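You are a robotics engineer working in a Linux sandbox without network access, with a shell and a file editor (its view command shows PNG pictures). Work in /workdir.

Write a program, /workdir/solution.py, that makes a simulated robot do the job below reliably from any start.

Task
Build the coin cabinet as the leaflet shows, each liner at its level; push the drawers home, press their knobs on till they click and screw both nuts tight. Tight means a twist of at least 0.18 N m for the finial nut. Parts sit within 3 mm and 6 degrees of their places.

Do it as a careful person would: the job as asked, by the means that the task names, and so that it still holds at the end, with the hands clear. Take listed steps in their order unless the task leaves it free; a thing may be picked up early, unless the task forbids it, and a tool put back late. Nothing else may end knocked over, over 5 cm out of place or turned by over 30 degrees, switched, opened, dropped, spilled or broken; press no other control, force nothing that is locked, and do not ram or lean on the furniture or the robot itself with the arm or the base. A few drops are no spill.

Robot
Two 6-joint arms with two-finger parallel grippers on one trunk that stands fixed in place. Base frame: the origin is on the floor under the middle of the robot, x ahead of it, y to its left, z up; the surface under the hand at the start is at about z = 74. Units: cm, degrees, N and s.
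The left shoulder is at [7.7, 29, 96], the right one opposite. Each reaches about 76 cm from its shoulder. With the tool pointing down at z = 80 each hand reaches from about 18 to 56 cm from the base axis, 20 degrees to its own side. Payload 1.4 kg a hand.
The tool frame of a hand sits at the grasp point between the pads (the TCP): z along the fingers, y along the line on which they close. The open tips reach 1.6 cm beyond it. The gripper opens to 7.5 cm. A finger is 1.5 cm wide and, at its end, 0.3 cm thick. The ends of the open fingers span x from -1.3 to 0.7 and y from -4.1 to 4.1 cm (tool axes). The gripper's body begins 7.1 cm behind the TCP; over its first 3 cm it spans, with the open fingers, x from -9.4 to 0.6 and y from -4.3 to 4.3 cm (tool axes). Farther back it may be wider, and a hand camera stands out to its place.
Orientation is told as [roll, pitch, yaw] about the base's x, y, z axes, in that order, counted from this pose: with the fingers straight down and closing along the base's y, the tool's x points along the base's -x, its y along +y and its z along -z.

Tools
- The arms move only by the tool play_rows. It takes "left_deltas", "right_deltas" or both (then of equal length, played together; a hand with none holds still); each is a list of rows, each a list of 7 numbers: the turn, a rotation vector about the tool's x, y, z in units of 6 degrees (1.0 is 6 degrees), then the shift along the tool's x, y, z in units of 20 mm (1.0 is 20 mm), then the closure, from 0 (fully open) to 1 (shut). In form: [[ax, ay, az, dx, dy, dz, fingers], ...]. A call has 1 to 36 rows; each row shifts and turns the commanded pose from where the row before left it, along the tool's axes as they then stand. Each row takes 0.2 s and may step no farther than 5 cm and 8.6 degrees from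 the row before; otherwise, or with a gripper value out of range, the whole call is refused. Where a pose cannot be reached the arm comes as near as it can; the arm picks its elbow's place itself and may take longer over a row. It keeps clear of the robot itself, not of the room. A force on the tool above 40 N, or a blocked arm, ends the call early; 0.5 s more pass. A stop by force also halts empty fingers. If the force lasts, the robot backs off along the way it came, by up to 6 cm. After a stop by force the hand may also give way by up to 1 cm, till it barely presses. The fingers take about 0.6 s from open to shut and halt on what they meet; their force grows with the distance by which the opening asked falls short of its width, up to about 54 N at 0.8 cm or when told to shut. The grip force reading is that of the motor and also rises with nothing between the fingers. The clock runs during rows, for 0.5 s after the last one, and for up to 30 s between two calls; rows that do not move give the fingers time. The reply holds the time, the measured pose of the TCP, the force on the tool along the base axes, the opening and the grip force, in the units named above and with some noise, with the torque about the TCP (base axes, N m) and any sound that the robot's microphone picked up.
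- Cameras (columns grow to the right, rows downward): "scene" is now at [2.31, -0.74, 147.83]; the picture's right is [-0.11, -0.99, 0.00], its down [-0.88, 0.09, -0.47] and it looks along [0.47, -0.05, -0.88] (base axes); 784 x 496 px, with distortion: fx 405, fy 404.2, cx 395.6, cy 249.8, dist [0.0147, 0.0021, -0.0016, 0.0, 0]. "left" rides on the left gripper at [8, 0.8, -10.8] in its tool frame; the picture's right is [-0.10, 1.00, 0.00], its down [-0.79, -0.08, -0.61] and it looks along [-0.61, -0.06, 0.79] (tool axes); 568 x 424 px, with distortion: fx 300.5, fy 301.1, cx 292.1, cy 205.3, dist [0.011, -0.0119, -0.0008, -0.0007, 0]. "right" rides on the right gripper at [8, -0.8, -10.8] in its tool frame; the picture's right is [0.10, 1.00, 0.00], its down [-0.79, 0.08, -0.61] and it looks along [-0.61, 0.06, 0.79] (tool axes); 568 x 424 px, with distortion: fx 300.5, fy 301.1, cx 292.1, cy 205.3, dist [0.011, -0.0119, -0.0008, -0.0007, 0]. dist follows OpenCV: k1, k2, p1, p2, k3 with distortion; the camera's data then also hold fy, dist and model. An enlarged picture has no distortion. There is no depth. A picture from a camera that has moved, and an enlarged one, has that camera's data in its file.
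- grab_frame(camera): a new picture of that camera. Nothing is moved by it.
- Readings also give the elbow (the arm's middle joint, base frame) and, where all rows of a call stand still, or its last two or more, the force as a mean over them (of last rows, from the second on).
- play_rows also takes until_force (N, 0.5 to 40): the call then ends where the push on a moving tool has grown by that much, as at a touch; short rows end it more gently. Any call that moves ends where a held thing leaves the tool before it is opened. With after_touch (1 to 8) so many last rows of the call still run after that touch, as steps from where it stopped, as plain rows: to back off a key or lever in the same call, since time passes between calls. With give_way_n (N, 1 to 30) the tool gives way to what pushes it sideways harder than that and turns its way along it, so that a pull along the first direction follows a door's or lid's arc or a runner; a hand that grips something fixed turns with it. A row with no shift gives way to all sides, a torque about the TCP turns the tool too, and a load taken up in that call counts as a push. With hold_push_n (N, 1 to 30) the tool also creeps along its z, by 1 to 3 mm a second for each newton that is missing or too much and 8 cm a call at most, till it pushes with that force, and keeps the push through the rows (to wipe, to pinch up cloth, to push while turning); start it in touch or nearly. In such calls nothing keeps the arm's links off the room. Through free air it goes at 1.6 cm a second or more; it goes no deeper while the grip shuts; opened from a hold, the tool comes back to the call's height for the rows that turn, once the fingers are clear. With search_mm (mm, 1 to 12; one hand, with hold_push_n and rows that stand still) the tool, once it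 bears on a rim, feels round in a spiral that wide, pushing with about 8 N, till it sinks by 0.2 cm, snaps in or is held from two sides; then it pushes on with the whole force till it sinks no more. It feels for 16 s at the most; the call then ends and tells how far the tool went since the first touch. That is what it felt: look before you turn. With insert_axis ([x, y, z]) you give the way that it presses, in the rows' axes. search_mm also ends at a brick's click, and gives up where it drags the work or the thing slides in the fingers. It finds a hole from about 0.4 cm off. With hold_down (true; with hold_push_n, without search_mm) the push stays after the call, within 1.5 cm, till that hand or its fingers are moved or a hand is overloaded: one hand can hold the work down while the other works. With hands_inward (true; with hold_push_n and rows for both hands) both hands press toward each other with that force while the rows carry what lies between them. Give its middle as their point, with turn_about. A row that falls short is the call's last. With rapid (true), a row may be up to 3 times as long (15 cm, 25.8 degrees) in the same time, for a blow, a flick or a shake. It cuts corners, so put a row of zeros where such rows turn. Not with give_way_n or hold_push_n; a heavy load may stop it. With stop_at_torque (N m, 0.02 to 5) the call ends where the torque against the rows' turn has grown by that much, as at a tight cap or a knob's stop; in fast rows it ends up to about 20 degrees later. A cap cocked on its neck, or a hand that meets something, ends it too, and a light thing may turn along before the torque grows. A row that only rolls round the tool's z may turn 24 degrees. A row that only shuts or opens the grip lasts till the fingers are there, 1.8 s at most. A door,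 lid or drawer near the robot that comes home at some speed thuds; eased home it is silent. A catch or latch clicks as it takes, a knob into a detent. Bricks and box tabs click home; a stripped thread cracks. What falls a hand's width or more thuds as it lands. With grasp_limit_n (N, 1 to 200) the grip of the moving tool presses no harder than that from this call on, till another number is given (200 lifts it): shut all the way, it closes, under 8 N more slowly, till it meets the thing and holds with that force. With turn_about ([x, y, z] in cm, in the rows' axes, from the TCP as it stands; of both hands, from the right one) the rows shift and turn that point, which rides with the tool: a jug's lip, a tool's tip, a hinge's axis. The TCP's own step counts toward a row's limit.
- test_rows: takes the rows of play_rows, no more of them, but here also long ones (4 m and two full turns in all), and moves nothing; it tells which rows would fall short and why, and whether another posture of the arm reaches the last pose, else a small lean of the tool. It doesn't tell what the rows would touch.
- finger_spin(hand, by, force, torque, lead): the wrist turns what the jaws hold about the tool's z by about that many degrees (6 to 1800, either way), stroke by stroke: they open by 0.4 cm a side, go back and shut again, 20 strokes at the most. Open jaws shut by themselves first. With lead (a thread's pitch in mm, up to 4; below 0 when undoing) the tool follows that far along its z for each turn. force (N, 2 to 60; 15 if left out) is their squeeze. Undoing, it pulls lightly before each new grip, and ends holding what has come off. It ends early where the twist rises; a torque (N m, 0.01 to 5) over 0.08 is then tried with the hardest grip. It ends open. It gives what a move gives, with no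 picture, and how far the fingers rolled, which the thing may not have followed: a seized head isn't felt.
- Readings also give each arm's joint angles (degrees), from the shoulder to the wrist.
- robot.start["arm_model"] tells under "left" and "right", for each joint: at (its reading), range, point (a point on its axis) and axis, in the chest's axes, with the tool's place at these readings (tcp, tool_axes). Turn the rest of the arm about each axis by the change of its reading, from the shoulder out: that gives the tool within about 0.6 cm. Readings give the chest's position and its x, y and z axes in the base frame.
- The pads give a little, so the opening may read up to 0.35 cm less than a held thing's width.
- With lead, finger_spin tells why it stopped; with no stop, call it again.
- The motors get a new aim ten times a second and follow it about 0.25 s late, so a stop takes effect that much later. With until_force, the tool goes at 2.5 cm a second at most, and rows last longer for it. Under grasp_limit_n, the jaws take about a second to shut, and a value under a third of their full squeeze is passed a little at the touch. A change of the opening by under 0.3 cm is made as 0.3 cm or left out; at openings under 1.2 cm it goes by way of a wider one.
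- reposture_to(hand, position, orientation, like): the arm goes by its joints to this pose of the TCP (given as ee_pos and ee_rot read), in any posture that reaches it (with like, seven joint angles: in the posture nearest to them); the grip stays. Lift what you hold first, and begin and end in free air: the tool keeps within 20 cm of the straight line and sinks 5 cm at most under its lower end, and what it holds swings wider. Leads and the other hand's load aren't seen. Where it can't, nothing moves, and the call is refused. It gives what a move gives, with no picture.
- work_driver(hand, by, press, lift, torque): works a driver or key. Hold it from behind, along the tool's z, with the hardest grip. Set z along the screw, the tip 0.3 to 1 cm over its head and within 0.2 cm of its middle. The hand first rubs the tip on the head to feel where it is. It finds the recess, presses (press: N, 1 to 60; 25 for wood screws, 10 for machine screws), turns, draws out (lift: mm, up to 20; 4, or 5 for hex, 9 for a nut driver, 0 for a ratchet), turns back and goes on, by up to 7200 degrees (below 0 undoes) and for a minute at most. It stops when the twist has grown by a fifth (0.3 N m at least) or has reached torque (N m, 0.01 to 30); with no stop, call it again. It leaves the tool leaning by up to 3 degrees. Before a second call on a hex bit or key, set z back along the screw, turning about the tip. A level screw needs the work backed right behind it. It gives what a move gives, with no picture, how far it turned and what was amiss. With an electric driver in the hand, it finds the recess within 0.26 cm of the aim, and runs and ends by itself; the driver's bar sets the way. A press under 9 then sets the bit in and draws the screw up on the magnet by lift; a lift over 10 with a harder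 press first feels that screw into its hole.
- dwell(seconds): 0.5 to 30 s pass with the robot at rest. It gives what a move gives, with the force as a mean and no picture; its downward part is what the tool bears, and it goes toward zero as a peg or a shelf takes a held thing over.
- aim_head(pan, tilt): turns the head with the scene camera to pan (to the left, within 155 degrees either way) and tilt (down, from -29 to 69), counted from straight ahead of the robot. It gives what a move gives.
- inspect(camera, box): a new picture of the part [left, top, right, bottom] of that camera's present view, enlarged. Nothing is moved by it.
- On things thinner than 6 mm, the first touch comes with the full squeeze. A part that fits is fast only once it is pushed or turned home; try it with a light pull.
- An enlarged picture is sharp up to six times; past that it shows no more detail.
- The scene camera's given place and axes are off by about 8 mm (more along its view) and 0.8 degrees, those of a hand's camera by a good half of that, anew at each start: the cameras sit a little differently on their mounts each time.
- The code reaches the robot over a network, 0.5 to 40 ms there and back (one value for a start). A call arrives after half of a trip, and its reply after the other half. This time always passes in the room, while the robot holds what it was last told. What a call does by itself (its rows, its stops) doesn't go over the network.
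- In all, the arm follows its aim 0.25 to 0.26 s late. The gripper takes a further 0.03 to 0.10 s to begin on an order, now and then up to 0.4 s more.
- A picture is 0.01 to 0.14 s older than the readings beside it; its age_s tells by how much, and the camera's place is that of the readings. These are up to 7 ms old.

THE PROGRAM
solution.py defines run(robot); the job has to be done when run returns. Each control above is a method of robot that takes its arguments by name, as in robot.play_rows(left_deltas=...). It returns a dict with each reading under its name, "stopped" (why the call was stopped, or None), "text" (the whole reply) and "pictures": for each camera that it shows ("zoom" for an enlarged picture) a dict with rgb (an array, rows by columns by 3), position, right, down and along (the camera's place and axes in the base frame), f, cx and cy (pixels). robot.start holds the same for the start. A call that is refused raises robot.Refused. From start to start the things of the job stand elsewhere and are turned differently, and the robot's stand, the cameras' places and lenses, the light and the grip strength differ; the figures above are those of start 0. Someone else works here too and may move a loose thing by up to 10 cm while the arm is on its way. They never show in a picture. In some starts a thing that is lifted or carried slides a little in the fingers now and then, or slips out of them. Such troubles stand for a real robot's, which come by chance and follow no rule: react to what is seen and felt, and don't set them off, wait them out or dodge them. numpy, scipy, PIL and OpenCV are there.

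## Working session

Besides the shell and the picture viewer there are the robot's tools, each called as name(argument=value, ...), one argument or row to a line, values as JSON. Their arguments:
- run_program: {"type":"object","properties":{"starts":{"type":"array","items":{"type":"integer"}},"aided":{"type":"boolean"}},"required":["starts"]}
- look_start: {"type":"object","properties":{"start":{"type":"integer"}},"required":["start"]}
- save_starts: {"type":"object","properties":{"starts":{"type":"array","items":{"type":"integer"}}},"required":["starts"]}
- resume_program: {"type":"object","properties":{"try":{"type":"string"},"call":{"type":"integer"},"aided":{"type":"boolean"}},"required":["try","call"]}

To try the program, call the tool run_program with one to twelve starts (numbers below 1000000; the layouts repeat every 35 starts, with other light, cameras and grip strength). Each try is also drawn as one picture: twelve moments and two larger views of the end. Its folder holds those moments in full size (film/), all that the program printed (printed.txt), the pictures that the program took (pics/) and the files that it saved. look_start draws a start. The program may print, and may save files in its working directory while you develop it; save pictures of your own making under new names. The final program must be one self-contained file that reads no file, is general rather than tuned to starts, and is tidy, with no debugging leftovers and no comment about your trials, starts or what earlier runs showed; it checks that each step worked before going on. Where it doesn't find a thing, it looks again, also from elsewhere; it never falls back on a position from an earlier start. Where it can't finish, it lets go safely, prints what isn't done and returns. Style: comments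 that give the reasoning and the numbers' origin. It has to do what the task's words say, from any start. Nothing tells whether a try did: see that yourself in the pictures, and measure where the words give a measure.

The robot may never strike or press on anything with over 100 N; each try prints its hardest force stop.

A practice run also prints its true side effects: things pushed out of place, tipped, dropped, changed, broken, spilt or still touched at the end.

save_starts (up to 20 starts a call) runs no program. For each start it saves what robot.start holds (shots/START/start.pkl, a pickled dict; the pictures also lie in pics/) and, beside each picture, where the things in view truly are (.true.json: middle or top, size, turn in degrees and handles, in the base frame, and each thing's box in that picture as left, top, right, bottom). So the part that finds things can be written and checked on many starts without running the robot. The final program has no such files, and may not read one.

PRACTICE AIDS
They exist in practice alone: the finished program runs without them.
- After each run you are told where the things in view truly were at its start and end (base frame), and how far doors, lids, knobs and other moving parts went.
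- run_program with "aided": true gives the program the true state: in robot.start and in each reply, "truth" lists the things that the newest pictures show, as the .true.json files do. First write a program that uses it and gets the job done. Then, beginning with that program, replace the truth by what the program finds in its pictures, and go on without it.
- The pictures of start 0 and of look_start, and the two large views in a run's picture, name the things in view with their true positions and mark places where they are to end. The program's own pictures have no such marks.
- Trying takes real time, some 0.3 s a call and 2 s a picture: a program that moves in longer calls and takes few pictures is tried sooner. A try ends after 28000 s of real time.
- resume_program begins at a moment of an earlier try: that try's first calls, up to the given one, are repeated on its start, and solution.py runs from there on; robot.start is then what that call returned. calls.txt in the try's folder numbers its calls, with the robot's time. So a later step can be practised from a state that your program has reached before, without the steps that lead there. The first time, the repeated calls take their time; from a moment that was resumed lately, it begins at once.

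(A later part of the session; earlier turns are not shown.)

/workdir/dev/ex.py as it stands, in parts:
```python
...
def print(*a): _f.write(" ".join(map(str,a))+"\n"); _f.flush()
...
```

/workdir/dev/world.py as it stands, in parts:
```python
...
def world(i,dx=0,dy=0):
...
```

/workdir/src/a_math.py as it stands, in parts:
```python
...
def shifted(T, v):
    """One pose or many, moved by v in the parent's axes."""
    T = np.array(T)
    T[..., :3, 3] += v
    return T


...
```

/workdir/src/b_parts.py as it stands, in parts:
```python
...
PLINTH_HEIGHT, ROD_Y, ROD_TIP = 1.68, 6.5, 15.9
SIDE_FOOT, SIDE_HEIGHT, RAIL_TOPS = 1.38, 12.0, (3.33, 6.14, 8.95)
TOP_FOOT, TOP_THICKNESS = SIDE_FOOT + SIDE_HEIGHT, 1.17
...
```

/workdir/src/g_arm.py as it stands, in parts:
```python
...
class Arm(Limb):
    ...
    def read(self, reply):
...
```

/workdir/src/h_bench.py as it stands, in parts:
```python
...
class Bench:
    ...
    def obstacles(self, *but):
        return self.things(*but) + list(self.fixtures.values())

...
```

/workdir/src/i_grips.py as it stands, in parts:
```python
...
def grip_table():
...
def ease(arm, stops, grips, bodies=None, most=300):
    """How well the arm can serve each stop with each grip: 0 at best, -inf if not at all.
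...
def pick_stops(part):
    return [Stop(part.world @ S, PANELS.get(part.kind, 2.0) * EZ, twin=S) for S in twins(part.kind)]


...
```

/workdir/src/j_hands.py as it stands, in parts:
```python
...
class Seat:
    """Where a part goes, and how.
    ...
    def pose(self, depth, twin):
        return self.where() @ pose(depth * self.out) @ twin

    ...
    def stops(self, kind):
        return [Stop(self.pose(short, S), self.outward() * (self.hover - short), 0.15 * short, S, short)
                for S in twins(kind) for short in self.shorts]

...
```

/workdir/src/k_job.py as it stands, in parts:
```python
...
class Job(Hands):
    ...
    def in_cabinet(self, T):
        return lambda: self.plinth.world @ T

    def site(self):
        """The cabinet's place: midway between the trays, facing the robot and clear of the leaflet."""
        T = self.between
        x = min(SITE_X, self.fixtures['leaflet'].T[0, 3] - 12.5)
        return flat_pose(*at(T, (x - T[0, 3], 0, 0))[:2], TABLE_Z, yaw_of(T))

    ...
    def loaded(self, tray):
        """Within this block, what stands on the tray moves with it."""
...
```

```bash
cd /workdir && cat src/j_hands.py
```

```text
# ---------------------------------------------------------------------------
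# Handling: taking a part, carrying it, feeding it into its seat and letting go
# ---------------------------------------------------------------------------
PARK = np.array([10.0, -30, 95, 80, 0, 0])     # the hand is high, close in and out of the head's view
NUDGED = spread((0.15, 0.15, 0.005), (0.03, 0.03, 0.7))      # the doubt in a thing that may have been touched
# The pads fix a held part's place across the fingers; it may slide and swivel between them.
IN_HAND, SLID = spread((0.25, 0.08, 0.25), (0.7, 2.5, 0.7)), spread((0.9, 0.1, 0.9), (1, 10, 1))


class Seat:
    """Where a part goes, and how.

    where() gives its pose from what was last seen of the hosts, a dict of their doubts. It comes in
    against out, a direction in that pose's frame, and meets something that has to fit at each
    of the gates (cm from home). It is let go at one of the shorts (cm from home), after it has
    been lowered by sink.
    """

    def __init__(self, where, hosts=None, gates=(), out=EZ, shorts=(0,), air=1.0, sink=0.0):
        self.where, self.hosts, self.gates, self.out, self.shorts = where, hosts or {}, gates, out, shorts
        self.hover, self.sink = max(gates, default=0.3) + air, sink

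    def pose(self, depth, twin):
        return self.where() @ pose(depth * self.out) @ twin

    def depth(self, part):
        return at(inv(self.where()), part.world[:3, 3]) @ self.out

    def outward(self):
        return self.where()[:3, :3] @ self.out

    def stops(self, kind):
        return [Stop(self.pose(short, S), self.outward() * (self.hover - short), 0.15 * short, S, short)
                for S in twins(kind) for short in self.shorts]

    def off(self, part, short=0):
        """How far the worst corner of the part lies from its place; for a round part, the worst end."""
        points = part.shape.corners * ((0, 0, 1) if isinstance(part.shape, Turned) else 1)
        places = [at(shifted(self.pose(short, S), -self.sink * EZ), points) for S in twins(part.kind)]
        return np.linalg.norm(places - at(part.world, points), axis=2).max(1).min()


class Hands(Bench):
    def __init__(self, robot):
        super().__init__(robot)
        self.grips = grip_table()

    def travel(self, arm, goal, must=True):
        """Go to the posture through free air. Returns whether there was a way."""
        cargo = upright = None
        if arm.held:
            cargo = np.vstack([skin(p, arm.tool.T) for p in self.parts if arm.tool in p.lineage()])
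            upright = arm.held.T[:3, 2] if arm.held.kind == 'drawer' else None
        way = arm.route(goal, self.obstacles(arm.tool), arm.opening, cargo, upright)
        if way is None and must:
            raise Trouble(f'the {arm.name} arm has no free way')
        if way is None:
            return False
        arm.follow(way[1:], 12 if arm.held else 18)
        log('travel', arm.name, len(way) - 1, 'legs to', arm.tool.T[:3, 3], goal.round(), 'lag', arm.aim - arm.q)  #DBG
        return True

    def park(self, arm):
        goal = PARK * (arm.side, 1, 1, 1, 1, 1)
        if np.abs(arm.q - goal).max() > 4:
            self.travel(arm, goal)

    def get_bearings(self, arm, tray):
        """The readings are some degrees off; views of the tray from well above it show by how much."""
        for yaw, lean in ((0, 0), (-50 * arm.side, 20)):
            R = rot(EZ, yaw) @ rot(EY, 180 + 10 - lean)
            self.travel(arm, arm.reach(pose((min(tray.T[0, 3] - 6, 38), np.clip(tray.T[1, 3], -34, 34), 97), R)))
            if not self.look([arm], {}):
                raise Trouble(f'the {arm.name} hand does not recognise its tray')
        log('errors', arm.errors[:6] * (1, 1, 1, 57, 57, 57), arm.errors[6:])  #DBG

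    def best_opening(self, arm, part, T, grip):
        """The opening that leaves the fingers most room as they come to the pose T or leave it."""
        q, width = arm.reach([drawn_back(T, d) for d in spaced(0, grip.back, 1)]), grip.width
        bodies = self.obstacles(part) if isinstance(part.shape, Turned) else self.obstacles()
        spares = np.minimum([SPARE, 0.55, 0.7, 0.9], (FULL_OPENING - width) / 2)
        room = [min(arm.room(q, bodies, width + 2 * s, wary=False).min(), s) + 0.1 * s for s in spares]
        return width + 2 * spares[np.argmax(room)]

    def see_loose(self, arm, part):
        """Measure a part that lies before the hand."""
        around = at(part.world, corners(part.shape.bounds[0] - 1, part.shape.bounds[1] + 1))
        close = around if isinstance(part.shape, Turned) else None
        return self.look([arm], {part: spread((0.3, 0.3, 0.05), (0.5, 0.5, 2.5))}, around, close)

    def close_on(self, arm, part, grip, hold, force=200):
        """Bring the fingers round the part, by sight, and shut them. hold() is the hand's pose for that."""
        def short(distance):
            return drawn_back(hold(), distance)

        opening = self.best_opening(arm, part, hold(), grip)
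        arm.open_to(opening)
        self.travel(arm, arm.reach(short(grip.back)))
        for _ in range(3):
            if not self.see_loose(arm, part):
                raise Trouble(f'the {part.name} is not where it was')
            far = arm.miss(short(grip.back), TIPS) > 0.8
            arm.settle(short(grip.back), within=0.2, tries=2)
            if not far:
                break
        arm.slide(short(0.4))
        arm.settle(hold(), within=0.1, tries=4)
        log(' at grip, miss', gap(arm.tool.T, hold()) * (1, 1, 1, 57, 57, 57), 'opening %.2f' % opening)  #DBG
        arm.open_to(0, grasp_limit_n=force)
        log(' closed', arm.opening, gap(arm.tool.T, hold()) * (1, 1, 1, 57, 57, 57))  #DBG
        if not max(grip.width - (0.4 if force == 200 else 1), grip.width / 3) < arm.opening < grip.width + 0.3:
            arm.open_to(opening)
            arm.slide(short(grip.back))
            raise Trouble(f'the fingers missed the {part.name}')

    def take(self, part, move):
        arm, grip, stop = move.arm, move.grip, move.start
        part.T = part.T @ stop.twin
        log('TAKE', part.name, arm.name, 'score %.1f' % move.score, 'tcp', grip.T[:3, 3], 'z', grip.T[:3, 2], 'x', grip.T[:3, 0], 'to', move.end.T[:3, 3], round(yaw_of(move.end.T)))  #DBG
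        self.park(arm.other)
        self.close_on(arm, part, grip, lambda: part.world @ grip.T)
        part.attach(arm.tool)
        arm.held, arm.grip = part, grip
        # The pads have squared the part up; only its place along them and its swivel stay as they were.
        off = part.T @ grip.T
        part.T = pose(off[:3, 3] * (1, 0, 1), rot(EY, math.degrees(rotvec(off)[1]))) @ inv(grip.T)
        arm.slide(shifted(arm.tool.T, stop.out + 0.3 * EZ), 4)
        self.check_grip(arm)

    def carry_plinth(self, goal):
        """Lift the plinth by both rods, since it would swing round one, and set it down at the goal.

        The hands keep their bearing, each on its own side; the rods roll between the pads.
        """
        plinth, lift = self.plinth, 3.5 * EZ
        midway = nudged(plinth.T, gap(goal, plinth.T) / 2)
        holds = []
        for arm in self.arms:
            rod = (0, arm.side * math.copysign(ROD_Y, midway[1, 1]), 12.5)
            grips = [Grip(pose(R=rot(EZ, -arm.side * heading) @ rot(EY, 90 + dip)), 0.5, 0, 3.3)
                     for heading in range(10, 81, 10) for dip in (15, 30, 45)]
            stops = [Stop(pose(at(T, rod)), lift) for T in (plinth.T, midway, goal)]
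            grip = best_grip([arm], stops, grips, self.obstacles(plinth))[1]
            holds.append(lambda T, rod=rod, grip=grip: pose(at(T, rod)) @ grip.T)
            self.close_on(arm, plinth, grip, lambda: holds[-1](plinth.T))
        way = [plinth.T, shifted(plinth.T, lift), shifted(goal, lift), shifted(goal, -0.5 * EZ)]
        way = [T for A, B in zip(way, way[1:]) for T in line(A, B, 0.9)]
        for i in range(0, len(way), 36):
            stopped = self.left.heed(self.robot.play_rows(**{
                arm.name + '_deltas': arm.rows(arm.reach([hold(T) for T in way[i:i + 36]])) for arm, hold in zip(self.arms, holds)}))
            if stopped:
                break
        log(' carried', *[gap(a.tool.T, h(goal)) * (1, 1, 1, 57, 57, 57) for a, h in zip(self.arms, holds)], [a.opening for a in self.arms])  #DBG
        # Where the hands have got to tells where the plinth is, also if they were stopped on the way.
        left, right = (arm.tool.T[:3, 3] for arm in self.arms)
        along = (left - right) * np.sign(midway[1, 1])
        plinth.T = flat_pose(*(left + right)[:2] / 2, TABLE_Z, math.degrees(math.atan2(-along[0], along[1])))
        for arm in self.arms:
            if stopped:
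                arm.aim = arm.q
                arm.slide(shifted(arm.tool.T, (TABLE_Z + 12.5 - arm.tool.T[2, 3]) * EZ), 3)
            arm.relax()
        for arm in self.arms:
            arm.open_to(3)
            arm.slide(drawn_back(arm.tool.T, 4))
        if not self.look(self.arms, {plinth: 9 * NUDGED}, at(plinth.T, plinth.shape.corners)):
            raise Trouble('the plinth is not seen where it was set down')

    def check_grip(self, arm):
        if not arm.holds():
            part, arm.held = arm.held, None
            part.attach(None)
            part.found = False
            raise Trouble(f'the {part.name} has slipped out')

    def spots(self, part, barred=()):
        """Free, level places between and on the trays where the part can wait, clear of the barred bodies."""
        frame, stops, lo, hi = self.between, [], *part.shape.bounds
        period = 180 if len(twins(part.kind)) == 2 else 360
        for x, y in itertools.product(np.arange(-16, 17, 4), np.arange(-36, 37, 4)):
            point = at(frame, (x, y, 0))
            level = self.level_at(point)
            for yaw in range(0, 360 if part.kind != 'nut' else 181, 30):
                T = lying(*point[:2], level, yaw) if part.kind == 'knob' else \
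                    flat_pose(*point[:2], level, yaw) @ pose(-(lo + hi) / 2 * (1, 1, 0))
                outline = at(T, corners(lo - 0.7, hi + 0.7))
                if all(self.level_at(c) == level for c in outline[::2]) and at(inv(frame), outline)[:, 0].min() > -20.5:
                    stops.append(Stop(T, 1.5 * EZ, 0.01 * abs(y), np.eye(4)))
        balls = skin(part, part.world)
        others = [b for b in self.obstacles(part) if b not in (self.fixtures['table'], *self.trays.values())]
        room = clearance(placed(balls, np.array([s.T for s in stops])), balls[:, 3], others + self.holders + list(barred))
        return [s for s, r in zip(stops, room) if r > 1.0]

    def set_aside(self, part, spots):
        move = self.plan(part, spots, list) if spots else None
        if move is None:
            raise Trouble(f'there is no place to set the {part.name} aside')
        self.take(part, move)
        self.set_down(move.arm, move.end)

    def best_stop(self, arm, stops):
        """The stop that the arm serves best with the grip that it has, or None."""
        score = ease(arm, stops, [Grip(inv(arm.held.T), arm.grip.width, 0, arm.grip.back)], self.obstacles(arm.tool))[:, 0]
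        return stops[score.argmax()] if np.isfinite(score.max()) else None

    def plan(self, part, ends, spots):
        return best_move(self.arms, self.grips[part.kind], pick_stops(part), ends, self.obstacles(part), spots)

    def set_down(self, arm, spot):
        self.put(arm, Seat(lambda: spot.T), spot, None)

    def fetch(self, part, seat):
        """Get the part into a hand that can take it to the seat. Returns that arm and its stop there."""
        for _ in range(3):
            arm, spot = next((a for a in self.arms if a.held is part), None), None
            ends = seat.stops(part.kind)
            if arm is None:
                move = self.plan(part, ends, lambda: self.spots(part))
                if move is None:
                    raise Trouble(f'no hand can bring the {part.name} to its place')
                self.take(part, move)
                arm, spot = move.arm, None if move.end in ends else move.end
            if spot is None:
                end = self.best_stop(arm, seat.stops(part.kind))
                if end is not None:
                    return arm, end
                spot = self.best_stop(arm, self.spots(part))
                if spot is None:
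                    raise Trouble(f'there is no place to change the grip on the {part.name}')
            self.set_down(arm, spot)
        raise Trouble(f'no grip on the {part.name} suits its place')

    def watch(self, arm, point, subjects, postures):
        """Bring the free hand's camera to where it sees the point from another side than the head does.

        The subjects should show round the point, and the other arm needs room at each of its postures.
        """
        turns = [rot(EZ, azimuth) @ rot(EY, 90 + dip) @ rot(EZ, roll)
                 for azimuth in range(-120, 121, 15) for dip in (10, 30, 50, 70) for roll in range(0, 360, 45)]
        # These places in the tool's frame show in the free half of the picture, well beyond the fingertips.
        T = np.array([pose(point, R) @ pose(-np.array(p)) for R in turns for p in ((0, 0, 7), (-2, 0, 11), (-4, 0, 16))])
        q, slack = arm.backward(T)
        eyes = at_many(T, arm.camera.T[:3, 3])
        sine = np.linalg.norm(np.cross(unit(point - eyes), unit(point - self.head.T[:3, 3])), axis=1)
        score = sine - 0.02 * np.linalg.norm(point - eyes, axis=1) - 0.0005 * np.abs(q - arm.q).sum(1)
        order = [k for k in np.argsort(-score) if slack[k] > 8 and sine[k] > 0.5][:400]
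        worker, here = arm.other, arm.other.q
        for worker.q in postures + [here]:
            worker.tool.T = worker.forward(worker.q)[1]
            order = [k for k, room in zip(order, arm.room(q[order], self.obstacles(), FULL_OPENING)) if room > 1.25] if order else []
        centres, radii = worker.balls()
        marks = [at(s.world, s.shape.outline(at(inv(s.world), point + EZ))[0]) for s in subjects]
        marks = [m[np.argsort(np.linalg.norm(m - point, axis=1))[:300:6]] for m in marks]

        def shown(eye, points):
            rays = unit(points - eye)
            along = np.clip((centres - eye) @ rays.T, 0, np.linalg.norm(points - eye, axis=1))
            cut = (np.linalg.norm(eye + along[..., None] * rays - centres[:, None], axis=2) < radii[:, None]).any(0)
            return np.mean(~cut & ~hidden(points, eye, self.things()))

        order = sorted(order[:90], key=lambda k: -score[k] - 0.4 * sum(math.log(shown(eyes[k], m) + 0.02) for m in marks))
        arm.open_to(FULL_OPENING)
        for k in order[:3]:
            log(' watch', arm.name, 'from', eyes[k] - point, 'sine %.2f' % sine[k], [round(shown(eyes[k], m), 2) for m in marks])  #DBG
            if self.travel(arm, q[k], must=False):
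                return True
        return False

    def nose(self, part, seat, twin):
        """The corners of the end that goes in first, in the part's frame."""
        return part.shape.corners[np.argsort(part.shape.corners @ (twin[:3, :3].T @ seat.out))[:4]]

    def see_held(self, arms, seat, points):
        """Measure the held part against its hosts, with a close look at these points of it."""
        self.check_grip(arms[0])
        part = arms[0].held
        around = at(part.world, corners(points.min(0) - 2, points.max(0) + 2))
        if not (self.look(arms, {**seat.hosts, part: IN_HAND}, around, around if isinstance(part.shape, Turned) else None)
                or self.measure(arms, {**{host: 9 * doubt for host, doubt in seat.hosts.items()}, part: SLID})):
            raise Trouble(f'the {part.name} or its place is not seen')

    def line_up(self, arms, seat, twin, within):
        """Hold the part just clear of its seat and square to it, by sight."""
        arm, part = arms[0], arms[0].held
        for _ in range(4):
            self.see_held(arms, seat, self.nose(part, seat, twin))
            goal, points = seat.pose(seat.hover, twin) @ inv(part.T), at(part.T, self.nose(part, seat, twin))
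            miss = arm.miss(goal, points)
            log('  line up: miss %.2f' % miss, gap(part.world, seat.pose(seat.hover, twin)) * (1, 1, 1, 57, 57, 57))  #DBG
            arm.settle(goal, points, within, 3)
            if miss < 3 * within:
                break

    def astray(self, arm, seat, twin):
        """How far the held part's nose lies beside its way in, at the worst corner."""
        part = arm.held
        return arm.miss(seat.pose(seat.depth(part), twin) @ inv(part.T), at(part.T, self.nose(part, seat, twin)))

    def step(self, arm, seat, twin, stride, steer):
        """Move the held part in by the stride and take out the share steer of its sideways error."""
        part = arm.held
        now = seat.depth(part)
        here, *ahead = arm.reach([seat.pose(d, twin) @ inv(part.T) for d in spaced(now, now - stride, 1)])
        arm.play(arm.paced(arm.aim + ahead - here + steer * (here - arm.q), 4))
        log('   step %.2f -> %.2f astray %.2f' % (stride, seat.depth(part), self.astray(arm, seat, twin)), gap(inv(seat.where()) @ part.world, inv(seat.where()) @ seat.pose(seat.depth(part), twin)) * (1, 1, 1, 57, 57, 57), 'lag', (arm.aim - arm.q).round(1), 'F', arm.force)  #DBG
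        self.check_grip(arm)
        return now - seat.depth(part)

    def feed(self, arm, seat, twin, depth, stride, steer, patience):
        """Move the held part in to the depth. Returns False if something stops it.

        patience is by how many cm the part may fall behind its steps; 0.1 cm is 2 to 3 N downward.
        Sideways the arm is softer, and both the steps and the patience grow with that.
        """
        owed, scale = 0.0, np.clip(arm.softness(seat.outward(), arm.tool.T[:3, 3]) / 0.1, 1, 3)
        while (left := seat.depth(arm.held) - depth) > 0.04:
            asked = min(stride * math.sqrt(scale), left + 0.02 + owed)
            owed = max(0, owed + asked - self.step(arm, seat, twin, asked, steer))
            if owed > patience * scale:
                return False
        return True

    def wiggle(self, arm, seat, twin, radius):
        """Rub the part round on what stops it, in three widening turns, until it sinks in."""
        part = arm.held
        now = seat.depth(part)
        nose = at(part.world, self.nose(part, seat, twin).mean(0))
        push = arm.lead(-2.5 * seat.outward(), nose)
        # The arm is stiff upward, so a level seat gets half the radius that way.
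        across = np.cross(seat.out, EY) * (1, 1, 0.5)
        for shares in np.linspace(0, 1, 36).reshape(3, 12):
            poses = []
            for share in shares:
                angle, r = 6 * np.pi * share, radius * (0.4 + 0.6 * share)
                shift = now * seat.out + r * (math.cos(angle) * across + math.sin(angle) * EY)
                poses.append(seat.where() @ pose(shift, rot(seat.out, 3 * r * math.sin(1.6 * angle))) @ twin @ inv(part.T))
            # While the joints keep moving, their friction cancels out: the spiral needs no lead but the push.
            arm.play(arm.reach(poses) + push)
            log('   wiggle %.2f: %.2f' % (radius, seat.depth(part)), gap(inv(seat.where()) @ part.world, inv(seat.where()) @ seat.pose(seat.depth(part), twin)) * (1, 1, 1, 57, 57, 57), 'lag', (arm.aim - arm.q).round(1), 'F', arm.force)  #DBG
            if now - seat.depth(part) > 0.15:
                break
        arm.play(arm.paced([arm.reach(seat.pose(seat.depth(part), twin) @ inv(part.T)) + push], 4))

    def pass_gate(self, arm, seat, twin, gate, steer):
        """Ease the part through a place where it has to fit. Returns whether it went through."""
        beyond = max(gate - 0.6, gate / 2)
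        for radius in (0.6, 0.9, 1.2, None):
            if self.feed(arm, seat, twin, beyond, 0.17, steer, 0.3 if radius == 0.6 else 0.4):
                return True
            if radius:
                self.wiggle(arm, seat, twin, radius)
        return False

    def feed_in(self, arm, seat, stop):
        """Take the part from its hover through the gates and home. Returns whether it got there."""
        part, twin = arm.held, stop.twin
        first = max(seat.gates, default=0)
        # The joints take up their play on the way down; the last errors go just above the first gate.
        self.feed(arm, seat, twin, first + 0.3, 0.25, 0.7, 1.2)
        for _ in range(5 * bool(seat.gates)):
            if self.astray(arm, seat, twin) > 0.08 and seat.depth(part) > first + 0.05:
                self.step(arm, seat, twin, 0.02, 0.7)
        for gate in seat.gates:
            if gate < first and not self.feed(arm, seat, twin, gate + 0.25, 0.8, 0.2, 0.7):
                return False
            if not self.pass_gate(arm, seat, twin, gate, 0.3 if gate == first else 0):
                return False
        self.feed(arm, seat, twin, stop.short + 0.3, 0.8, 0.3 * bool(seat.sink), 0.7)
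        # A part that goes all the way is fed on until it bears on its seat.
        self.feed(arm, seat, twin, stop.short or -0.6, 0.17, 0, 0.25)
        if seat.depth(part) > stop.short + 0.3:
            return False
        if seat.sink:
            rest = shifted(seat.pose(seat.depth(part), np.eye(4)), -seat.sink * EZ)
            self.feed(arm, Seat(lambda: rest), twin, 0, 0.25, 0, 0.6)
        return True

    def let_go(self, arm, host):
        part = arm.held
        arm.relax()
        part.attach(host)
        arm.held = None
        arm.open_to(self.best_opening(arm, part, arm.tool.T, arm.grip))
        arm.slide(drawn_back(arm.tool.T, arm.grip.back + 0.3))

    def put(self, arm, seat, stop, host):
        """Carry the held part to its seat, feed it in and let go."""
        part, twin, arms = arm.held, stop.twin, [arm]
        log('PUT', part.name, arm.name, seat.where()[:3, 3], stop.short)  #DBG
        self.travel(arm, arm.reach(seat.pose(seat.hover + 0.3, twin) @ inv(part.T)))
        if seat.gates:
            way = [seat.pose(d, twin) @ inv(part.T) for d in spaced(seat.hover, stop.short, 5)]
            mouth = at(seat.pose(seat.gates[0], twin), self.nose(part, seat, twin).mean(0))
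            if self.watch(arm.other, mouth, [part, *seat.hosts], list(arm.reach(way + [drawn_back(way[-1], arm.grip.back)]))):
                arms.append(arm.other)
        for _ in range(4):
            self.line_up(arms, seat, twin, 0.12 if seat.gates else 0.3)
            if self.feed_in(arm, seat, stop):
                if not seat.gates:
                    break
                # A host that slid away under the push would have felt the same as a part that went in.
                self.see_held(arms, seat, part.shape.corners)
                log('  fed in: off %.2f' % seat.off(part, stop.short))  #DBG
                if seat.off(part, stop.short) < 0.55:
                    break
            arm.relax()
            arm.slide(shifted(arm.tool.T, seat.outward() * (seat.hover + 0.3 - seat.depth(part))), 4)
        else:
            raise Trouble(f'the {part.name} does not go in')
        self.let_go(arm, host)
        if not self.look(arms, {**seat.hosts, part: spread(0.15, 1)}, at(part.world, part.shape.corners)):
            raise Trouble(f'the {part.name} is not seen in its place')
        log(' placed', part.name, 'off %.2f' % seat.off(part, stop.short), gap(inv(seat.where()) @ part.world, inv(seat.where()) @ seat.pose(stop.short, twin)) * (1, 1, 1, 57, 57, 57))  #DBG

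    def push(self, body, point, seat, beyond, doubt):
        """Push the body into its seat, and try to by beyond, with the fingertips at this point of its front."""
        def see():
            if not self.look([arm], {**seat.hosts, body: doubt}, at(body.world, body.shape.corners)):
                raise Trouble(f'the {body.name} is not seen')

        def move_to(T):
            body.T = T if body.parent is None else inv(body.parent.world) @ T

        # The room is judged with the body at home and the fingers a little short of it.
        now, way_out = body.world, seat.outward() * (seat.depth(body) + 1)
        move_to(seat.where())
        try:
            arm, grip = best_grip(self.arms, [Stop(seat.pose(0.4, pose(point)), way_out)], pokes(), self.obstacles())
        finally:
            move_to(now)
        poke = pose(point) @ grip.T
        self.park(arm.other)
        arm.open_to(grip.width + 2 * SPARE)
        self.travel(arm, arm.reach(seat.pose(seat.depth(body) + 1.3, poke)))
        see()
        arm.settle(seat.pose(seat.depth(body) + 0.6, poke), within=0.2, tries=2)
        arm.slide(seat.pose(0.3, poke), 3)
        arm.settle(seat.pose(-beyond, poke), within=0.08, tries=4)
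        log(' pushed', gap(arm.tool.T, seat.pose(0, poke)) * (1, 1, 1, 57, 57, 57), arm.force)  #DBG
        arm.relax()
        arm.slide(seat.pose(2.5, poke))
        move_to(seat.where())
        see()
```

```bash
cd /workdir && cat dev/prelude.py dev/world.py dev/b1.py dev/b2.py dev/ck.py dev/d.sh dev/sh.py dev/pa; ls runs v | head -100
```

```text
import os, traceback, glob, copy
np.set_printoptions(precision=2, suppress=True, linewidth=200)
_log = open('dbg.txt', 'w'); _t0 = time.time(); _snaps = [0]
def log(*a):
    _log.write(' '.join(map(str, a)) + '\n'); _log.flush()
def _draw(view, bodies, blockers):
    im = view.rgb[..., ::-1].copy(); im[view.usable == 0] = im[view.usable == 0] // 4 * 3 + np.uint8([40, 0, 0])
    for b in bodies:
        t = Trace(view, b, blockers, 4)
        if not t.count: continue
        way, w = t.match(1.0)
        for p, a, c in zip(t.pixels, way, w):
            cv2.circle(im, tuple(int(v) for v in np.rint(p * 16)), 12, (0, 255, 0) if abs(a) < 1.2 and c > 0.15 else (255, 0, 255), -1, cv2.LINE_AA, 4)
    return im
def snap(views, seen, things):
    _snaps[0] += 1
    if SNAPS:
        os.makedirs('s', exist_ok=True)
        ims = [_draw(v, seen, things) for v in views]; h = max(i.shape[0] for i in ims)
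        cv2.imwrite('s/%03d.jpg' % _snaps[0], np.hstack([np.pad(i, ((0, h - i.shape[0]), (0, 0), (0, 0))) for i in ims]), [1, 88])
    return '#%d c%d' % (_snaps[0], _R.calls)
class Counted:
    def __init__(s, robot): s.r = robot; s.calls = 0; s.start = robot.start; s.Refused = robot.Refused; s.last = None
    def __getattr__(s, name):
        f = getattr(s.r, name)
        def call(**k):
            out = f(**k); s.calls += 1
            if name not in ('grab_frame', 'inspect'):
                s.last = out
                extra = {n: v for n, v in out.items() if n not in s.start and not n.endswith('mean force') and n not in ('truth',) and 'joints allow' not in n}
                if out['stopped'] or extra: log('      REPLY', name, out['stopped'], extra)
            return out
        return call
class _P(pickle.Pickler):
    def persistent_id(s, o):
        if isinstance(o, Counted): return 'robot'
        for k, v in SHAPES.items():
            if o is v: return 'shape ' + k
        if isinstance(o, Body) or isinstance(o, Shape) or isinstance(o, Limb) or isinstance(o, View) or isinstance(o, Bench): pass
    def reducer_override(s, o):
        if isinstance(o, type) and globals().get(o.__name__) is o and o.__module__ == __name__: return _cls, (o.__name__,)
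        if isinstance(o, View): return _view, (cv2.imencode('.jpg', o.rgb, [1, 97])[1], cv2.imencode('.png', o.usable)[1]), {k: v for k, v in o.__dict__.items() if k not in ('rgb', 'tone', 'usable')}
        return NotImplemented
import types
_m = types.ModuleType('_devmod'); sys.modules['_devmod'] = _m
def _cls(name): return globals()[name]
_cls.__module__ = '_devmod'; _m._cls = _cls
def _view(rgb, usable):
    v = View.__new__(View); v.rgb = cv2.imdecode(rgb, 1); v.usable = cv2.imdecode(usable, 0)
    v.tone = np.log(cv2.GaussianBlur(v.rgb.astype(np.float32), (0, 0), 0.7) + 25.0); return v
_view.__module__ = '_devmod'; _m._view = _view
def dump(job, *args):
    if SNAPS:
        os.makedirs('s', exist_ok=True); keep = job.grips; job.grips = None
        _P(open('s/%03d.pkl' % (_snaps[0] + 1), 'wb')).dump((job, args)); job.grips = keep
class _U(pickle.Unpickler):
    def persistent_load(s, k): return _R if k == 'robot' else SHAPES[k[6:]]
def checkpoint(job, name):
    keep = job.grips, getattr(job, 'views', None); job.grips = job.views = None
    _P(open('ck_%s.pkl' % name.replace(' ', '_'), 'wb')).dump((job, _R.calls))
    job.grips, job.views = keep
    log('=== CHECKPOINT', name, 'call', _R.calls, 'real %.0f' % (time.time() - _t0), 't', _R.last and _R.last['t'])
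def dev_job(robot):
    global _R
    _R = Counted(robot)
    if not RESUME: return Job(_R), None
    job, _R.calls = _U(open(RESUME, 'rb')).load(); job.grips = grip_table()
    if not hasattr(job, 'homes'):
        job.note_trays()
        for h, t in zip(job.holders, job.trays.values()): h.T, h.parent = np.eye(4), t
    return job, RESTEP or os.path.basename(RESUME)[3:-4].replace('_', ' ')
exec(open('/workdir/dev/lib.py').read())
def world(i,dx=0,dy=0):
    r=type('R',(),{})(); r.start=pickle.load(open(f'shots/{i}/start.pkl','rb')); B=(Job if 'Job' in globals() else Bench)(r)
    L=pickle.load(open(f'v/lay{i}.pkl','rb'))
    for p in B.parts+list(B.trays.values()): p.found,p.T=L[p.name]; p.T=shifted(p.T,(dx,dy,0))
    B.fixtures['wall']=Body('wall', slab(both(70), (-60, -34.5), (0, 100)),shifted(L['wall'][1],(dx,dy,0)))
    B.fixtures['leaflet']=Body('leaflet', slab((-0.8, 8), both(SHEET[0] / 2 + 1), (0, SHEET[1] + 1)),shifted(L['leaflet'][1],(dx,dy,0)))
    for a in B.arms: a.q=a.aim=np.array([10*a.side,-30,95,80,0,0.]); a.tool.T=a.forward(a.q)[1]
    B.note_trays()
    B.order=['green','red','blue','orange']
    return B
exec(open('/workdir/dev/world.py').read())
G=grip_table()
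for i,dx in ((0,0),(1,0),(1,1.5),(5,0),(5,5),(4,5),(2,0),(10,5)):
    B=world(i,dx); B.grips=G; B.plinth.T=B.site(); out=[]
    for tray,panel in zip(B.trays.values(),(B.back,B.board)):
        upright = [g for g in G[panel.kind] if g.T[2, 2] < -0.8]; pull=-tray.T[:3,0]
        d=next((d for d in range(12) if max(ease(arm, [Stop(shifted(s.T, d * pull), s.out) for s in pick_stops(panel)], upright).max() for arm in B.arms) > -0.9), 0)
        try:
            a,g=best_grip(B.arms,[Stop(panel.T,pull*(d+1.3))],hooks(panel.kind),B.obstacles(panel)); r='%s %.1f'%(a.name[0],g.cost)
        except Trouble: r='NO HOOK'
        out.append(f'draw {d} {r}')
        if d:
            home=tray.T
            with B.loaded(tray): tray.T=shifted(tray.T,pull*(d+.5))
    def go(p,seat,host):
        t=time.time(); m=B.plan(p,seat.stops(p.kind),list)
        out.append(f'{p.name[:6]} '+(f'{m.arm.name[0]} {m.score:.1f} ln {math.degrees(math.acos(-m.grip.T[2,2])):.0f}' if m else 'NONE'))
        p.parent=B.plinth; p.T=inv(B.plinth.T)@seat.where()
    B.fit_part=go; x=B.back.T[:2,3].round(1)
    for n,s in B.steps()[3:6]: s()
    B.top.parent=B.plinth; B.top.T=pose((0,0,TOP_FOOT))
    go(B.board,Seat(B.in_cabinet(pose((4.78,0,TOP_FOOT+0.5))),{},(0.7,)),None)
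    for tray in B.trays.values():
        d=apart(tray.T,B.homes[tray])[0]
        with B.loaded(tray): tray.T=B.homes[tray]
        try:
            a,g=best_grip(B.arms,[Stop(tray.T@pose((-17.64,0,.4)),-EX*(d+1))],pokes(),B.obstacles()); out.append('poke %s %.1f'%(a.name[0],g.T[2,2]))
        except Trouble: out.append('NO POKE')
    print(i,x,' | '.join(out))
exec(open('/workdir/dev/world.py').read())
G=grip_table()
for i in range(12):
    B=world(i); B.grips=G; tr=B.trays['right tray'].T
    out=[]
    for p in B.nuts+B.knobs:
        if not p.found: out.append('?'); continue
        s=max((ease(a,pick_stops(p),G[p.kind],B.obstacles(p))-[g.cost for g in G[p.kind]]).max() for a in B.arms)
        out.append('%s(%.0f,%.0f)%.1f'%('N' if p.kind=='nut' else 'U' if p.T[2,2]>.9 else 'L',*at(inv(tr),p.T[:3,3])[:2],s))
    print(i,tr[:2,3].round(0),' '.join(out))
# offline: load a checkpoint.  usage: exec(open('dev/ck.py').read()); J=load('runs/..../ck_x.pkl')
import glob,os,sys
exec(open('/workdir/src/0_head.py').read())
RESUME='';STOP='';SNAPS=0
os.makedirs('/tmp/ck',exist_ok=True); os.chdir('/tmp/ck')
exec(open('/workdir/dev/prelude.py').read()); os.chdir('/workdir')
for f in sorted(glob.glob('/workdir/src/[a-z]*.py')): exec(compile(open(f).read(),f,'exec'))
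def log(*a): print(*a)
class _R: calls=0
def load(p):
    job,_=_U(open(p,'rb')).load(); job.grips=grip_table(); return job
def look(p):
    job,(arms,views,focus)=_U(open(p,'rb')).load(); return job,arms,views,focus
def show(views,bodies,things,sc=1,name='a'):
    ims=[_draw(v,bodies,things) for v in views]; h=max(i.shape[0] for i in ims)
    cv2.imwrite(f'/workdir/v/{name}.jpg',cv2.resize(np.hstack([np.pad(i,((0,h-i.shape[0]),(0,0),(0,0))) for i in ims]),None,fx=sc,fy=sc,interpolation=cv2.INTER_AREA),[1,92])
D=np.array((1,1,1,57.3,57.3,57.3))
#!/bin/bash
# show the debug log of the newest run (or of run $R) without the survey's lines
d=${R:-$(ls -d /workdir/runs/* | sort | tail -1)}; grep -v "spot \|brass \|^  File\|^    [a-z~^]" $d/dbg.txt | cut -c1-${W:-200}
#!/usr/bin/env python3
# usage: sh.py [-s scale] [-r run] n1 n2 ... : stack look snapshots into v/a.jpg
import sys,glob,cv2,numpy as np
a=sys.argv[1:]; sc=0.7; d=sorted(glob.glob('/workdir/runs/*'))[-1]
while a[0][0]=='-':
    if a[0]=='-s': sc=float(a[1])
    else: d=glob.glob('/workdir/runs/'+a[1])[0]
    a=a[2:]
I=[cv2.imread(f'{d}/s/{int(n):03d}.jpg') for n in a]; rows=[[]]
for i in I:
    if rows[-1] and sum(x.shape[1] for x in rows[-1])+i.shape[1]>1950: rows.append([])
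    rows[-1].append(i)
rows=[np.hstack([np.pad(i,((0,max(x.shape[0] for x in r)-i.shape[0]),(0,0),(0,0))) for i in r]) for r in rows]
w=max(r.shape[1] for r in rows)
cv2.imwrite('/workdir/v/a.jpg',cv2.resize(np.vstack([np.pad(r,((0,0),(0,w-r.shape[1]),(0,0))) for r in rows]),None,fx=sc,fy=sc,interpolation=cv2.INTER_AREA),[1,92])
#!/usr/bin/env python3
"""patch from stdin:  @@ file / <<<< / old / ==== / new / >>>> ; in old, '…' stands for any text; an empty old appends"""
import sys,re,glob
t=sys.stdin.read(); open('/tmp/last.patch','w').write(t); f=None
for m in re.finditer(r'^@@ (\S+)$|^<<<<\n(.*?)\n?^====\n(.*?)\n?^>>>>$',t,re.S|re.M):
    if m[1]: f=(glob.glob('/workdir/src/'+m[1]+'*') or ['/workdir/'+m[1]])[0]; continue
    s=open(f).read(); old,new=m[2],m[3]
    if not old: open(f,'w').write(s+new+'\n'); continue
    head=old.split('…')[0]
    hits=list(re.finditer('.*?'.join(map(re.escape,old.split('…'))),s,re.S))
    if len(hits)!=1 or s.count(head)!=1 and '…' in old: print('FAILED',len(hits),s.count(head),f,old[:90]); continue
    a,b=hits[0].span()
    if not new and s[a-1]=='\n' and s[b]=='\n': b+=1
    open(f,'w').write(s[:a]+new+s[b:])
runs:
002_start1
004_start0
005_start0
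006_start0
007_start0
007_start1
007_start10
007_start11
007_start2
007_start3
007_start4
007_start5
007_start6
007_start7
007_start8
007_start9
008_start0
009_start0
010_start0
011_start15
011_start5
012_start5
013_start5
014_start0
015_start0
016_start0
017_start0
018_start0
019_start0
020_start0
021_start1
022_start1
023_start1

v:
a.jpg
a.png
b.png
camfit.pkl
lay0.pkl
lay1.pkl
lay10.pkl
lay11.pkl
lay2.pkl
lay3.pkl
lay4.pkl
lay5.pkl
lay6.pkl
lay7.pkl
lay8.pkl
lay9.pkl
m0.png
m12.png
m18.png
m24.png
m30.png
m6.png
o1.txt
o2.txt
state.pkl
```

View /workdir/start0/pics/000_scene.png

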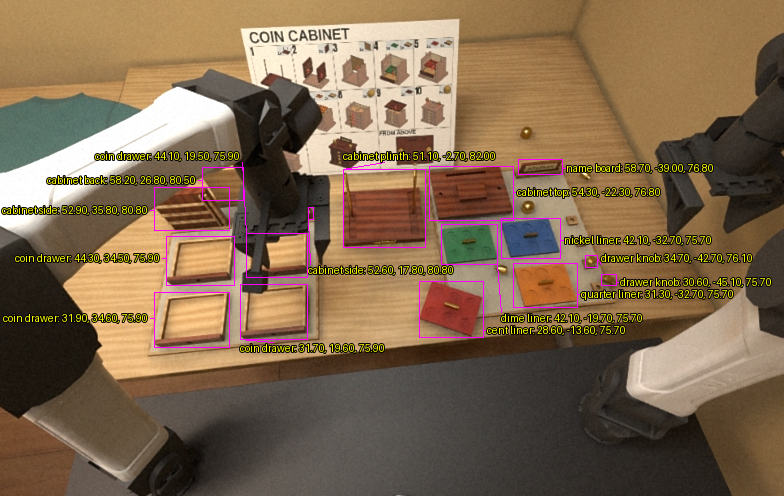

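```bash
cd /workdir && cat dev/lib.py | head -40; cat > dev/b3.py <<'E'
exec(open('/workdir/dev/world.py').read())
G=grip_table()
i=0
B=world(i,0); B.grips=G; B.plinth.T=B.site(); print(B.plinth.T[:3,3])
for s,y in zip(B.sides,(ROD_Y,-ROD_Y)): s.parent=B.plinth; s.T=pose((0,y,SIDE_FOOT))
tray=B.trays['left tray']
with B.loaded(tray): tray.T=shifted(tray.T,(-4,0,0))
print(B.back.T[:3,3])
drop=TOP_FOOT-PLINTH_HEIGHT
seat=Seat(B.in_cabinet(pose((4.81,0,PLINTH_HEIGHT))),{}, (drop,drop-.53))
g=G['back']
for a in B.arms:
    e0=ease(a,seat.stops('back'),g); e1=ease(a,seat.stops('back'),g,B.obstacles(B.back))
    p0=ease(a,pick_stops(B.back),g); p1=ease(a,pick_stops(B.back),g,B.obstacles(B.back))
    for j,x in enumerate(g):
        if np.isfinite(e0[:,j].max()) or np.isfinite(p0[:,j].max()): print(a.name,x.T[:3,3],x.T[:3,2],x.T[:3,0],x.back,'seat',e0[:,j].max().round(1),e1[:,j].max().round(1),'pick',p0[:,j].max().round(1),p1[:,j].max().round(1))
E
python3 dev/b3.py
```

```text
import glob,os
for f in sorted(glob.glob('/workdir/src/*.py')):
    if f.split('/')[-1]<os.environ.get('UPTO','y'): exec(compile(open(f).read(),f,'exec'))
np.set_printoptions(precision=2,suppress=True,linewidth=170)
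VERB=0
def log(*a):
    if VERB: print(*a)
def snap(*a,**k): pass
def draw(view,bodies,blockers=None,sc=1):
    im=view.rgb[...,::-1].copy(); im[view.usable==0]=im[view.usable==0]//2+np.uint8([60,0,0])
    im=cv2.resize(im,None,fx=sc,fy=sc,interpolation=cv2.INTER_CUBIC)
    for b in bodies:
        t=Trace(view,b,blockers if blockers is not None else bodies,4)
        if not t.count: continue
        way,w=t.match(1.0)
        for p,a,c in zip(t.pixels,way,w):
            cv2.circle(im,tuple(int(v) for v in np.rint(((p+0.5)*sc-0.5)*16)),16,(0,255,0) if abs(a)<1.2 and c>0.15 else (255,0,255),-1,cv2.LINE_AA,4)
    return im
def tile(ims,cols,name):
    h=max(i.shape[0] for i in ims); w=max(i.shape[1] for i in ims)
    T=[np.pad(i,((0,h-i.shape[0]),(0,w-i.shape[1]),(0,0))) for i in ims]
    while len(T)%cols: T.append(T[0]*0)
    cv2.imwrite(f'/workdir/v/{name}.png',np.vstack([np.hstack(T[i:i+cols]) for i in range(0,len(T),cols)]))
class Fake:
    """Serves the head pictures of a recorded survey; zooms are cut from the recorded tiles."""
        s.start,L=pickle.load(open(path,'rb')); s.P=[]
        for l in L:
            p=dict(l['pic']); p['rgb']=cv2.imdecode(p['rgb'],1); s.P.append(p)
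        s.read=L[0]['read']; s.cam=Body('c',T=camera_pose(s.P[0])); s.V=[View(p,s.cam) for p in s.P]
    def grab_frame(s,camera): return {'pictures':{'scene':s.P[0]}}
    def inspect(s,camera,box):
        p=s.P[0]; k=784/(box[2]-box[0]); z={**{n:p[n] for n in('position','right','down','along')},'f':p['f']*k,'cx':(p['cx']-box[0])*k,'cy':(p['cy']-box[1])*k,'rgb':np.zeros((496,784,3),np.uint8)}
        v=View(z,s.cam); g=np.dstack(np.meshgrid(np.arange(3.5,784,8),np.arange(3.5,496,8))); X=(s.cam.T[:3,3]+50*v.rays(g.reshape(-1,2))).reshape(62,98,3)
        for w in s.V:
            px=cv2.resize(w.project(X)[0].astype(np.float32),(784,496)); np.copyto(z['rgb'],w.sample(w.rgb,px),where=w.shows(px)[...,None])
        return {'pictures':{'zoom':z}}
[43.   -1.31 74.  ]
[53.81 26.83 74.91]
left [ 0.   -1.97 10.82] [ 0.   -0.87 -0.5 ] [ 0.    0.5  -0.87] 5.8 seat -0.0 -0.1 pick -inf -inf
left [ 0.   -2.38 11.04] [ 0.   -0.71 -0.71] [ 0.    0.71 -0.71] 4.3 seat -0.6 -0.6 pick -inf -inf
left [ 0.   -2.82 11.15] [ 0.   -0.5  -0.87] [ 0.    0.87 -0.5 ] 3.3 seat -inf -inf pick -0.6 -0.6
left [ 0.   -2.82 11.15] [ 0.   -0.5  -0.87] [ 0.   -0.87  0.5 ] 3.3 seat -inf -inf pick -0.6 -0.6
left [ 0.   -2.93 11.04] [ 0.   -0.26 -0.97] [ 0.    0.97 -0.26] 3.3 seat -inf -inf pick -0.5 -0.5
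left [ 0.   -2.93 11.04] [ 0.   -0.26 -0.97] [ 0.   -0.97  0.26] 3.3 seat -inf -inf pick -0.4 -0.4
left [ 0. -3. 11.] [ 0.  0. -1.] [-0.  1.  0.] 3.3 seat -inf -inf pick -0.6 -0.6
left [ 0. -3. 11.] [ 0.  0. -1.] [ 0. -1.  0.] 3.3 seat -inf -inf pick -0.5 -0.5
left [ 0.   -3.07 11.04] [ 0.    0.26 -0.97] [-0.    0.97  0.26] 3.3 seat -inf -inf pick -1.3 -1.3
left [ 0.   -3.07 11.04] [ 0.    0.26 -0.97] [ 0.   -0.97 -0.26] 3.3 seat -inf -inf pick -0.8 -0.8
left [ 0.   -3.18 11.15] [ 0.    0.5  -0.87] [-0.    0.87  0.5 ] 3.3 seat -1.3 -inf pick -inf -inf
left [ 0.   -3.62 11.04] [ 0.    0.71 -0.71] [-0.    0.71  0.71] 4.3 seat -1.1 -inf pick -inf -inf
left [ 0.   -3.62 11.04] [ 0.    0.71 -0.71] [ 0.   -0.71 -0.71] 4.3 seat -0.1 -0.6 pick -inf -inf
left [ 0.   -4.03 10.82] [ 0.    0.87 -0.5 ] [ 0.   -0.5  -0.87] 4.3 seat -0.0 -inf pick -inf -inf
left [ 0.   -4.36 10.51] [ 0.    0.97 -0.26] [ 0.   -0.26 -0.97] 4.3 seat -0.1 -inf pick -inf -inf
left [ 0.    1.03 10.82] [ 0.   -0.87 -0.5 ] [ 0.    0.5  -0.87] 5.8 seat -0.0 -1.0 pick -inf -inf
left [ 0.    0.62 11.04] [ 0.   -0.71 -0.71] [ 0.    0.71 -0.71] 4.3 seat -0.2 -0.3 pick -inf -inf
left [ 0.    0.18 11.15] [ 0.   -0.5  -0.87] [ 0.    0.87 -0.5 ] 3.3 seat -inf -inf pick -1.3 -1.3
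left [ 0.    0.18 11.15] [ 0.   -0.5  -0.87] [ 0.   -0.87  0.5 ] 3.3 seat -inf -inf pick -1.8 -1.8
left [ 0.    0.07 11.04] [ 0.   -0.26 -0.97] [ 0.    0.97 -0.26] 3.3 seat -inf -inf pick -0.6 -0.6
left [ 0.    0.07 11.04] [ 0.   -0.26 -0.97] [ 0.   -0.97  0.26] 3.3 seat -inf -inf pick -0.7 -0.7
left [ 0.  0. 11.] [ 0.  0. -1.] [-0.  1.  0.] 3.3 seat -inf -inf pick -0.5 -0.5
left [ 0.  0. 11.] [ 0.  0. -1.] [ 0. -1.  0.] 3.3 seat -inf -inf pick -0.5 -0.5
left [ 0.   -0.07 11.04] [ 0.    0.26 -0.97] [-0.    0.97  0.26] 3.3 seat -inf -inf pick -0.7 -0.7
left [ 0.   -0.07 11.04] [ 0.    0.26 -0.97] [ 0.   -0.97 -0.26] 3.3 seat -inf -inf pick -0.6 -0.6
left [ 0.   -0.18 11.15] [ 0.    0.5  -0.87] [-0.    0.87  0.5 ] 3.3 seat -inf -inf pick -1.8 -1.8
left [ 0.   -0.18 11.15] [ 0.    0.5  -0.87] [ 0.   -0.87 -0.5 ] 3.3 seat -inf -inf pick -1.3 -1.3
left [ 0.   -0.62 11.04] [ 0.    0.71 -0.71] [ 0.   -0.71 -0.71] 4.3 seat -0.2 -0.3 pick -inf -inf
left [ 0.   -1.03 10.82] [ 0.    0.87 -0.5 ] [ 0.   -0.5  -0.87] 5.8 seat -0.0 -1.0 pick -inf -inf
left [ 0.    4.36 10.51] [ 0.   -0.97 -0.26] [ 0.    0.26 -0.97] 4.3 seat -0.1 -inf pick -inf -inf
left [ 0.    4.03 10.82] [ 0.   -0.87 -0.5 ] [ 0.    0.5  -0.87] 4.3 seat -0.0 -inf pick -inf -inf
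left [ 0.    3.62 11.04] [ 0.   -0.71 -0.71] [ 0.    0.71 -0.71] 4.3 seat -0.1 -0.6 pick -inf -inf
left [ 0.    3.62 11.04] [ 0.   -0.71 -0.71] [ 0.   -0.71  0.71] 4.3 seat -1.1 -inf pick -inf -inf
left [ 0.    3.18 11.15] [ 0.   -0.5  -0.87] [ 0.   -0.87  0.5 ] 3.3 seat -1.3 -inf pick -inf -inf
left [ 0.    3.07 11.04] [ 0.   -0.26 -0.97] [ 0.    0.97 -0.26] 3.3 seat -inf -inf pick -0.8 -0.8
left [ 0.    3.07 11.04] [ 0.   -0.26 -0.97] [ 0.   -0.97  0.26] 3.3 seat -inf -inf pick -1.3 -1.3
left [ 0.  3. 11.] [ 0.  0. -1.] [-0.  1.  0.] 3.3 seat -inf -inf pick -0.5 -0.5
left [ 0.  3. 11.] [ 0.  0. -1.] [ 0. -1.  0.] 3.3 seat -inf -inf pick -0.6 -0.6
left [ 0.    2.93 11.04] [ 0.    0.26 -0.97] [-0.    0.97  0.26] 3.3 seat -inf -inf pick -0.4 -0.4
left [ 0.    2.93 11.04] [ 0.    0.26 -0.97] [ 0.   -0.97 -0.26] 3.3 seat -inf -inf pick -0.5 -0.5
left [ 0.    2.82 11.15] [ 0.    0.5  -0.87] [-0.    0.87  0.5 ] 3.3 seat -inf -inf pick -0.6 -0.6
left [ 0.    2.82 11.15] [ 0.    0.5  -0.87] [ 0.   -0.87 -0.5 ] 3.3 seat -inf -inf pick -0.6 -0.6
left [ 0.    2.38 11.04] [ 0.    0.71 -0.71] [ 0.   -0.71 -0.71] 4.3 seat -0.6 -0.6 pick -inf -inf
left [ 0.    1.97 10.82] [ 0.    0.87 -0.5 ] [ 0.   -0.5  -0.87] 5.8 seat -0.0 -0.1 pick -inf -inf
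right [ 0.   -1.97 10.82] [ 0.   -0.87 -0.5 ] [ 0.    0.5  -0.87] 5.8 seat -0.0 -0.1 pick -inf -inf
right [ 0.   -2.38 11.04] [ 0.   -0.71 -0.71] [ 0.    0.71 -0.71] 4.3 seat -0.2 -0.3 pick -inf -inf
right [ 0.   -3.07 11.04] [ 0.    0.26 -0.97] [-0.    0.97  0.26] 3.3 seat -1.7 -inf pick -inf -inf
right [ 0.   -3.18 11.15] [ 0.    0.5  -0.87] [-0.    0.87  0.5 ] 3.3 seat -0.7 -inf pick -inf -inf
right [ 0.   -3.18 11.15] [ 0.    0.5  -0.87] [ 0.   -0.87 -0.5 ] 3.3 seat -1.4 -1.4 pick -inf -inf
right [ 0.   -3.62 11.04] [ 0.    0.71 -0.71] [-0.    0.71  0.71] 4.3 seat -0.5 -inf pick -inf -inf
right [ 0.   -3.62 11.04] [ 0.    0.71 -0.71] [ 0.   -0.71 -0.71] 4.3 seat -0.1 -0.5 pick -inf -inf
right [ 0.   -4.03 10.82] [ 0.    0.87 -0.5 ] [-0.    0.5   0.87] 4.3 seat -0.8 -inf pick -inf -inf
right [ 0.   -4.03 10.82] [ 0.    0.87 -0.5 ] [ 0.   -0.5  -0.87] 4.3 seat -0.0 -inf pick -inf -inf
right [ 0.   -4.36 10.51] [ 0.    0.97 -0.26] [ 0.   -0.26 -0.97] 4.3 seat -0.2 -inf pick -inf -inf
right [ 0.    1.03 10.82] [ 0.   -0.87 -0.5 ] [ 0.    0.5  -0.87] 5.8 seat -0.0 -1.0 pick -inf -inf
right [ 0.    0.62 11.04] [ 0.   -0.71 -0.71] [ 0.    0.71 -0.71] 4.3 seat -0.1 -0.1 pick -inf -inf
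right [ 0.    0.62 11.04] [ 0.   -0.71 -0.71] [ 0.   -0.71  0.71] 4.3 seat -1.4 -inf pick -inf -inf
right [ 0.    0.18 11.15] [ 0.   -0.5  -0.87] [ 0.   -0.87  0.5 ] 3.3 seat -1.5 -inf pick -inf -inf
right [ 0.   -0.18 11.15] [ 0.    0.5  -0.87] [-0.    0.87  0.5 ] 3.3 seat -1.5 -inf pick -inf -inf
right [ 0.   -0.62 11.04] [ 0.    0.71 -0.71] [-0.    0.71  0.71] 4.3 seat -1.4 -inf pick -inf -inf
right [ 0.   -0.62 11.04] [ 0.    0.71 -0.71] [ 0.   -0.71 -0.71] 4.3 seat -0.1 -0.1 pick -inf -inf
right [ 0.   -1.03 10.82] [ 0.    0.87 -0.5 ] [ 0.   -0.5  -0.87] 5.8 seat -0.0 -1.0 pick -inf -inf
right [ 0.    4.36 10.51] [ 0.   -0.97 -0.26] [ 0.    0.26 -0.97] 4.3 seat -0.2 -inf pick -inf -inf
right [ 0.    4.03 10.82] [ 0.   -0.87 -0.5 ] [ 0.    0.5  -0.87] 4.3 seat -0.0 -inf pick -inf -inf
right [ 0.    4.03 10.82] [ 0.   -0.87 -0.5 ] [ 0.   -0.5   0.87] 4.3 seat -0.8 -inf pick -inf -inf
right [ 0.    3.62 11.04] [ 0.   -0.71 -0.71] [ 0.    0.71 -0.71] 4.3 seat -0.1 -0.5 pick -inf -inf
right [ 0.    3.62 11.04] [ 0.   -0.71 -0.71] [ 0.   -0.71  0.71] 4.3 seat -0.5 -inf pick -inf -inf
right [ 0.    3.18 11.15] [ 0.   -0.5  -0.87] [ 0.    0.87 -0.5 ] 3.3 seat -1.4 -1.4 pick -inf -inf
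right [ 0.    3.18 11.15] [ 0.   -0.5  -0.87] [ 0.   -0.87  0.5 ] 3.3 seat -0.7 -inf pick -inf -inf
right [ 0.    3.07 11.04] [ 0.   -0.26 -0.97] [ 0.   -0.97  0.26] 3.3 seat -1.7 -inf pick -inf -inf
right [ 0.    2.38 11.04] [ 0.    0.71 -0.71] [ 0.   -0.71 -0.71] 4.3 seat -0.2 -0.3 pick -inf -inf
right [ 0.    1.97 10.82] [ 0.    0.87 -0.5 ] [ 0.   -0.5  -0.87] 5.8 seat -0.0 -0.1 pick -inf -inf
```

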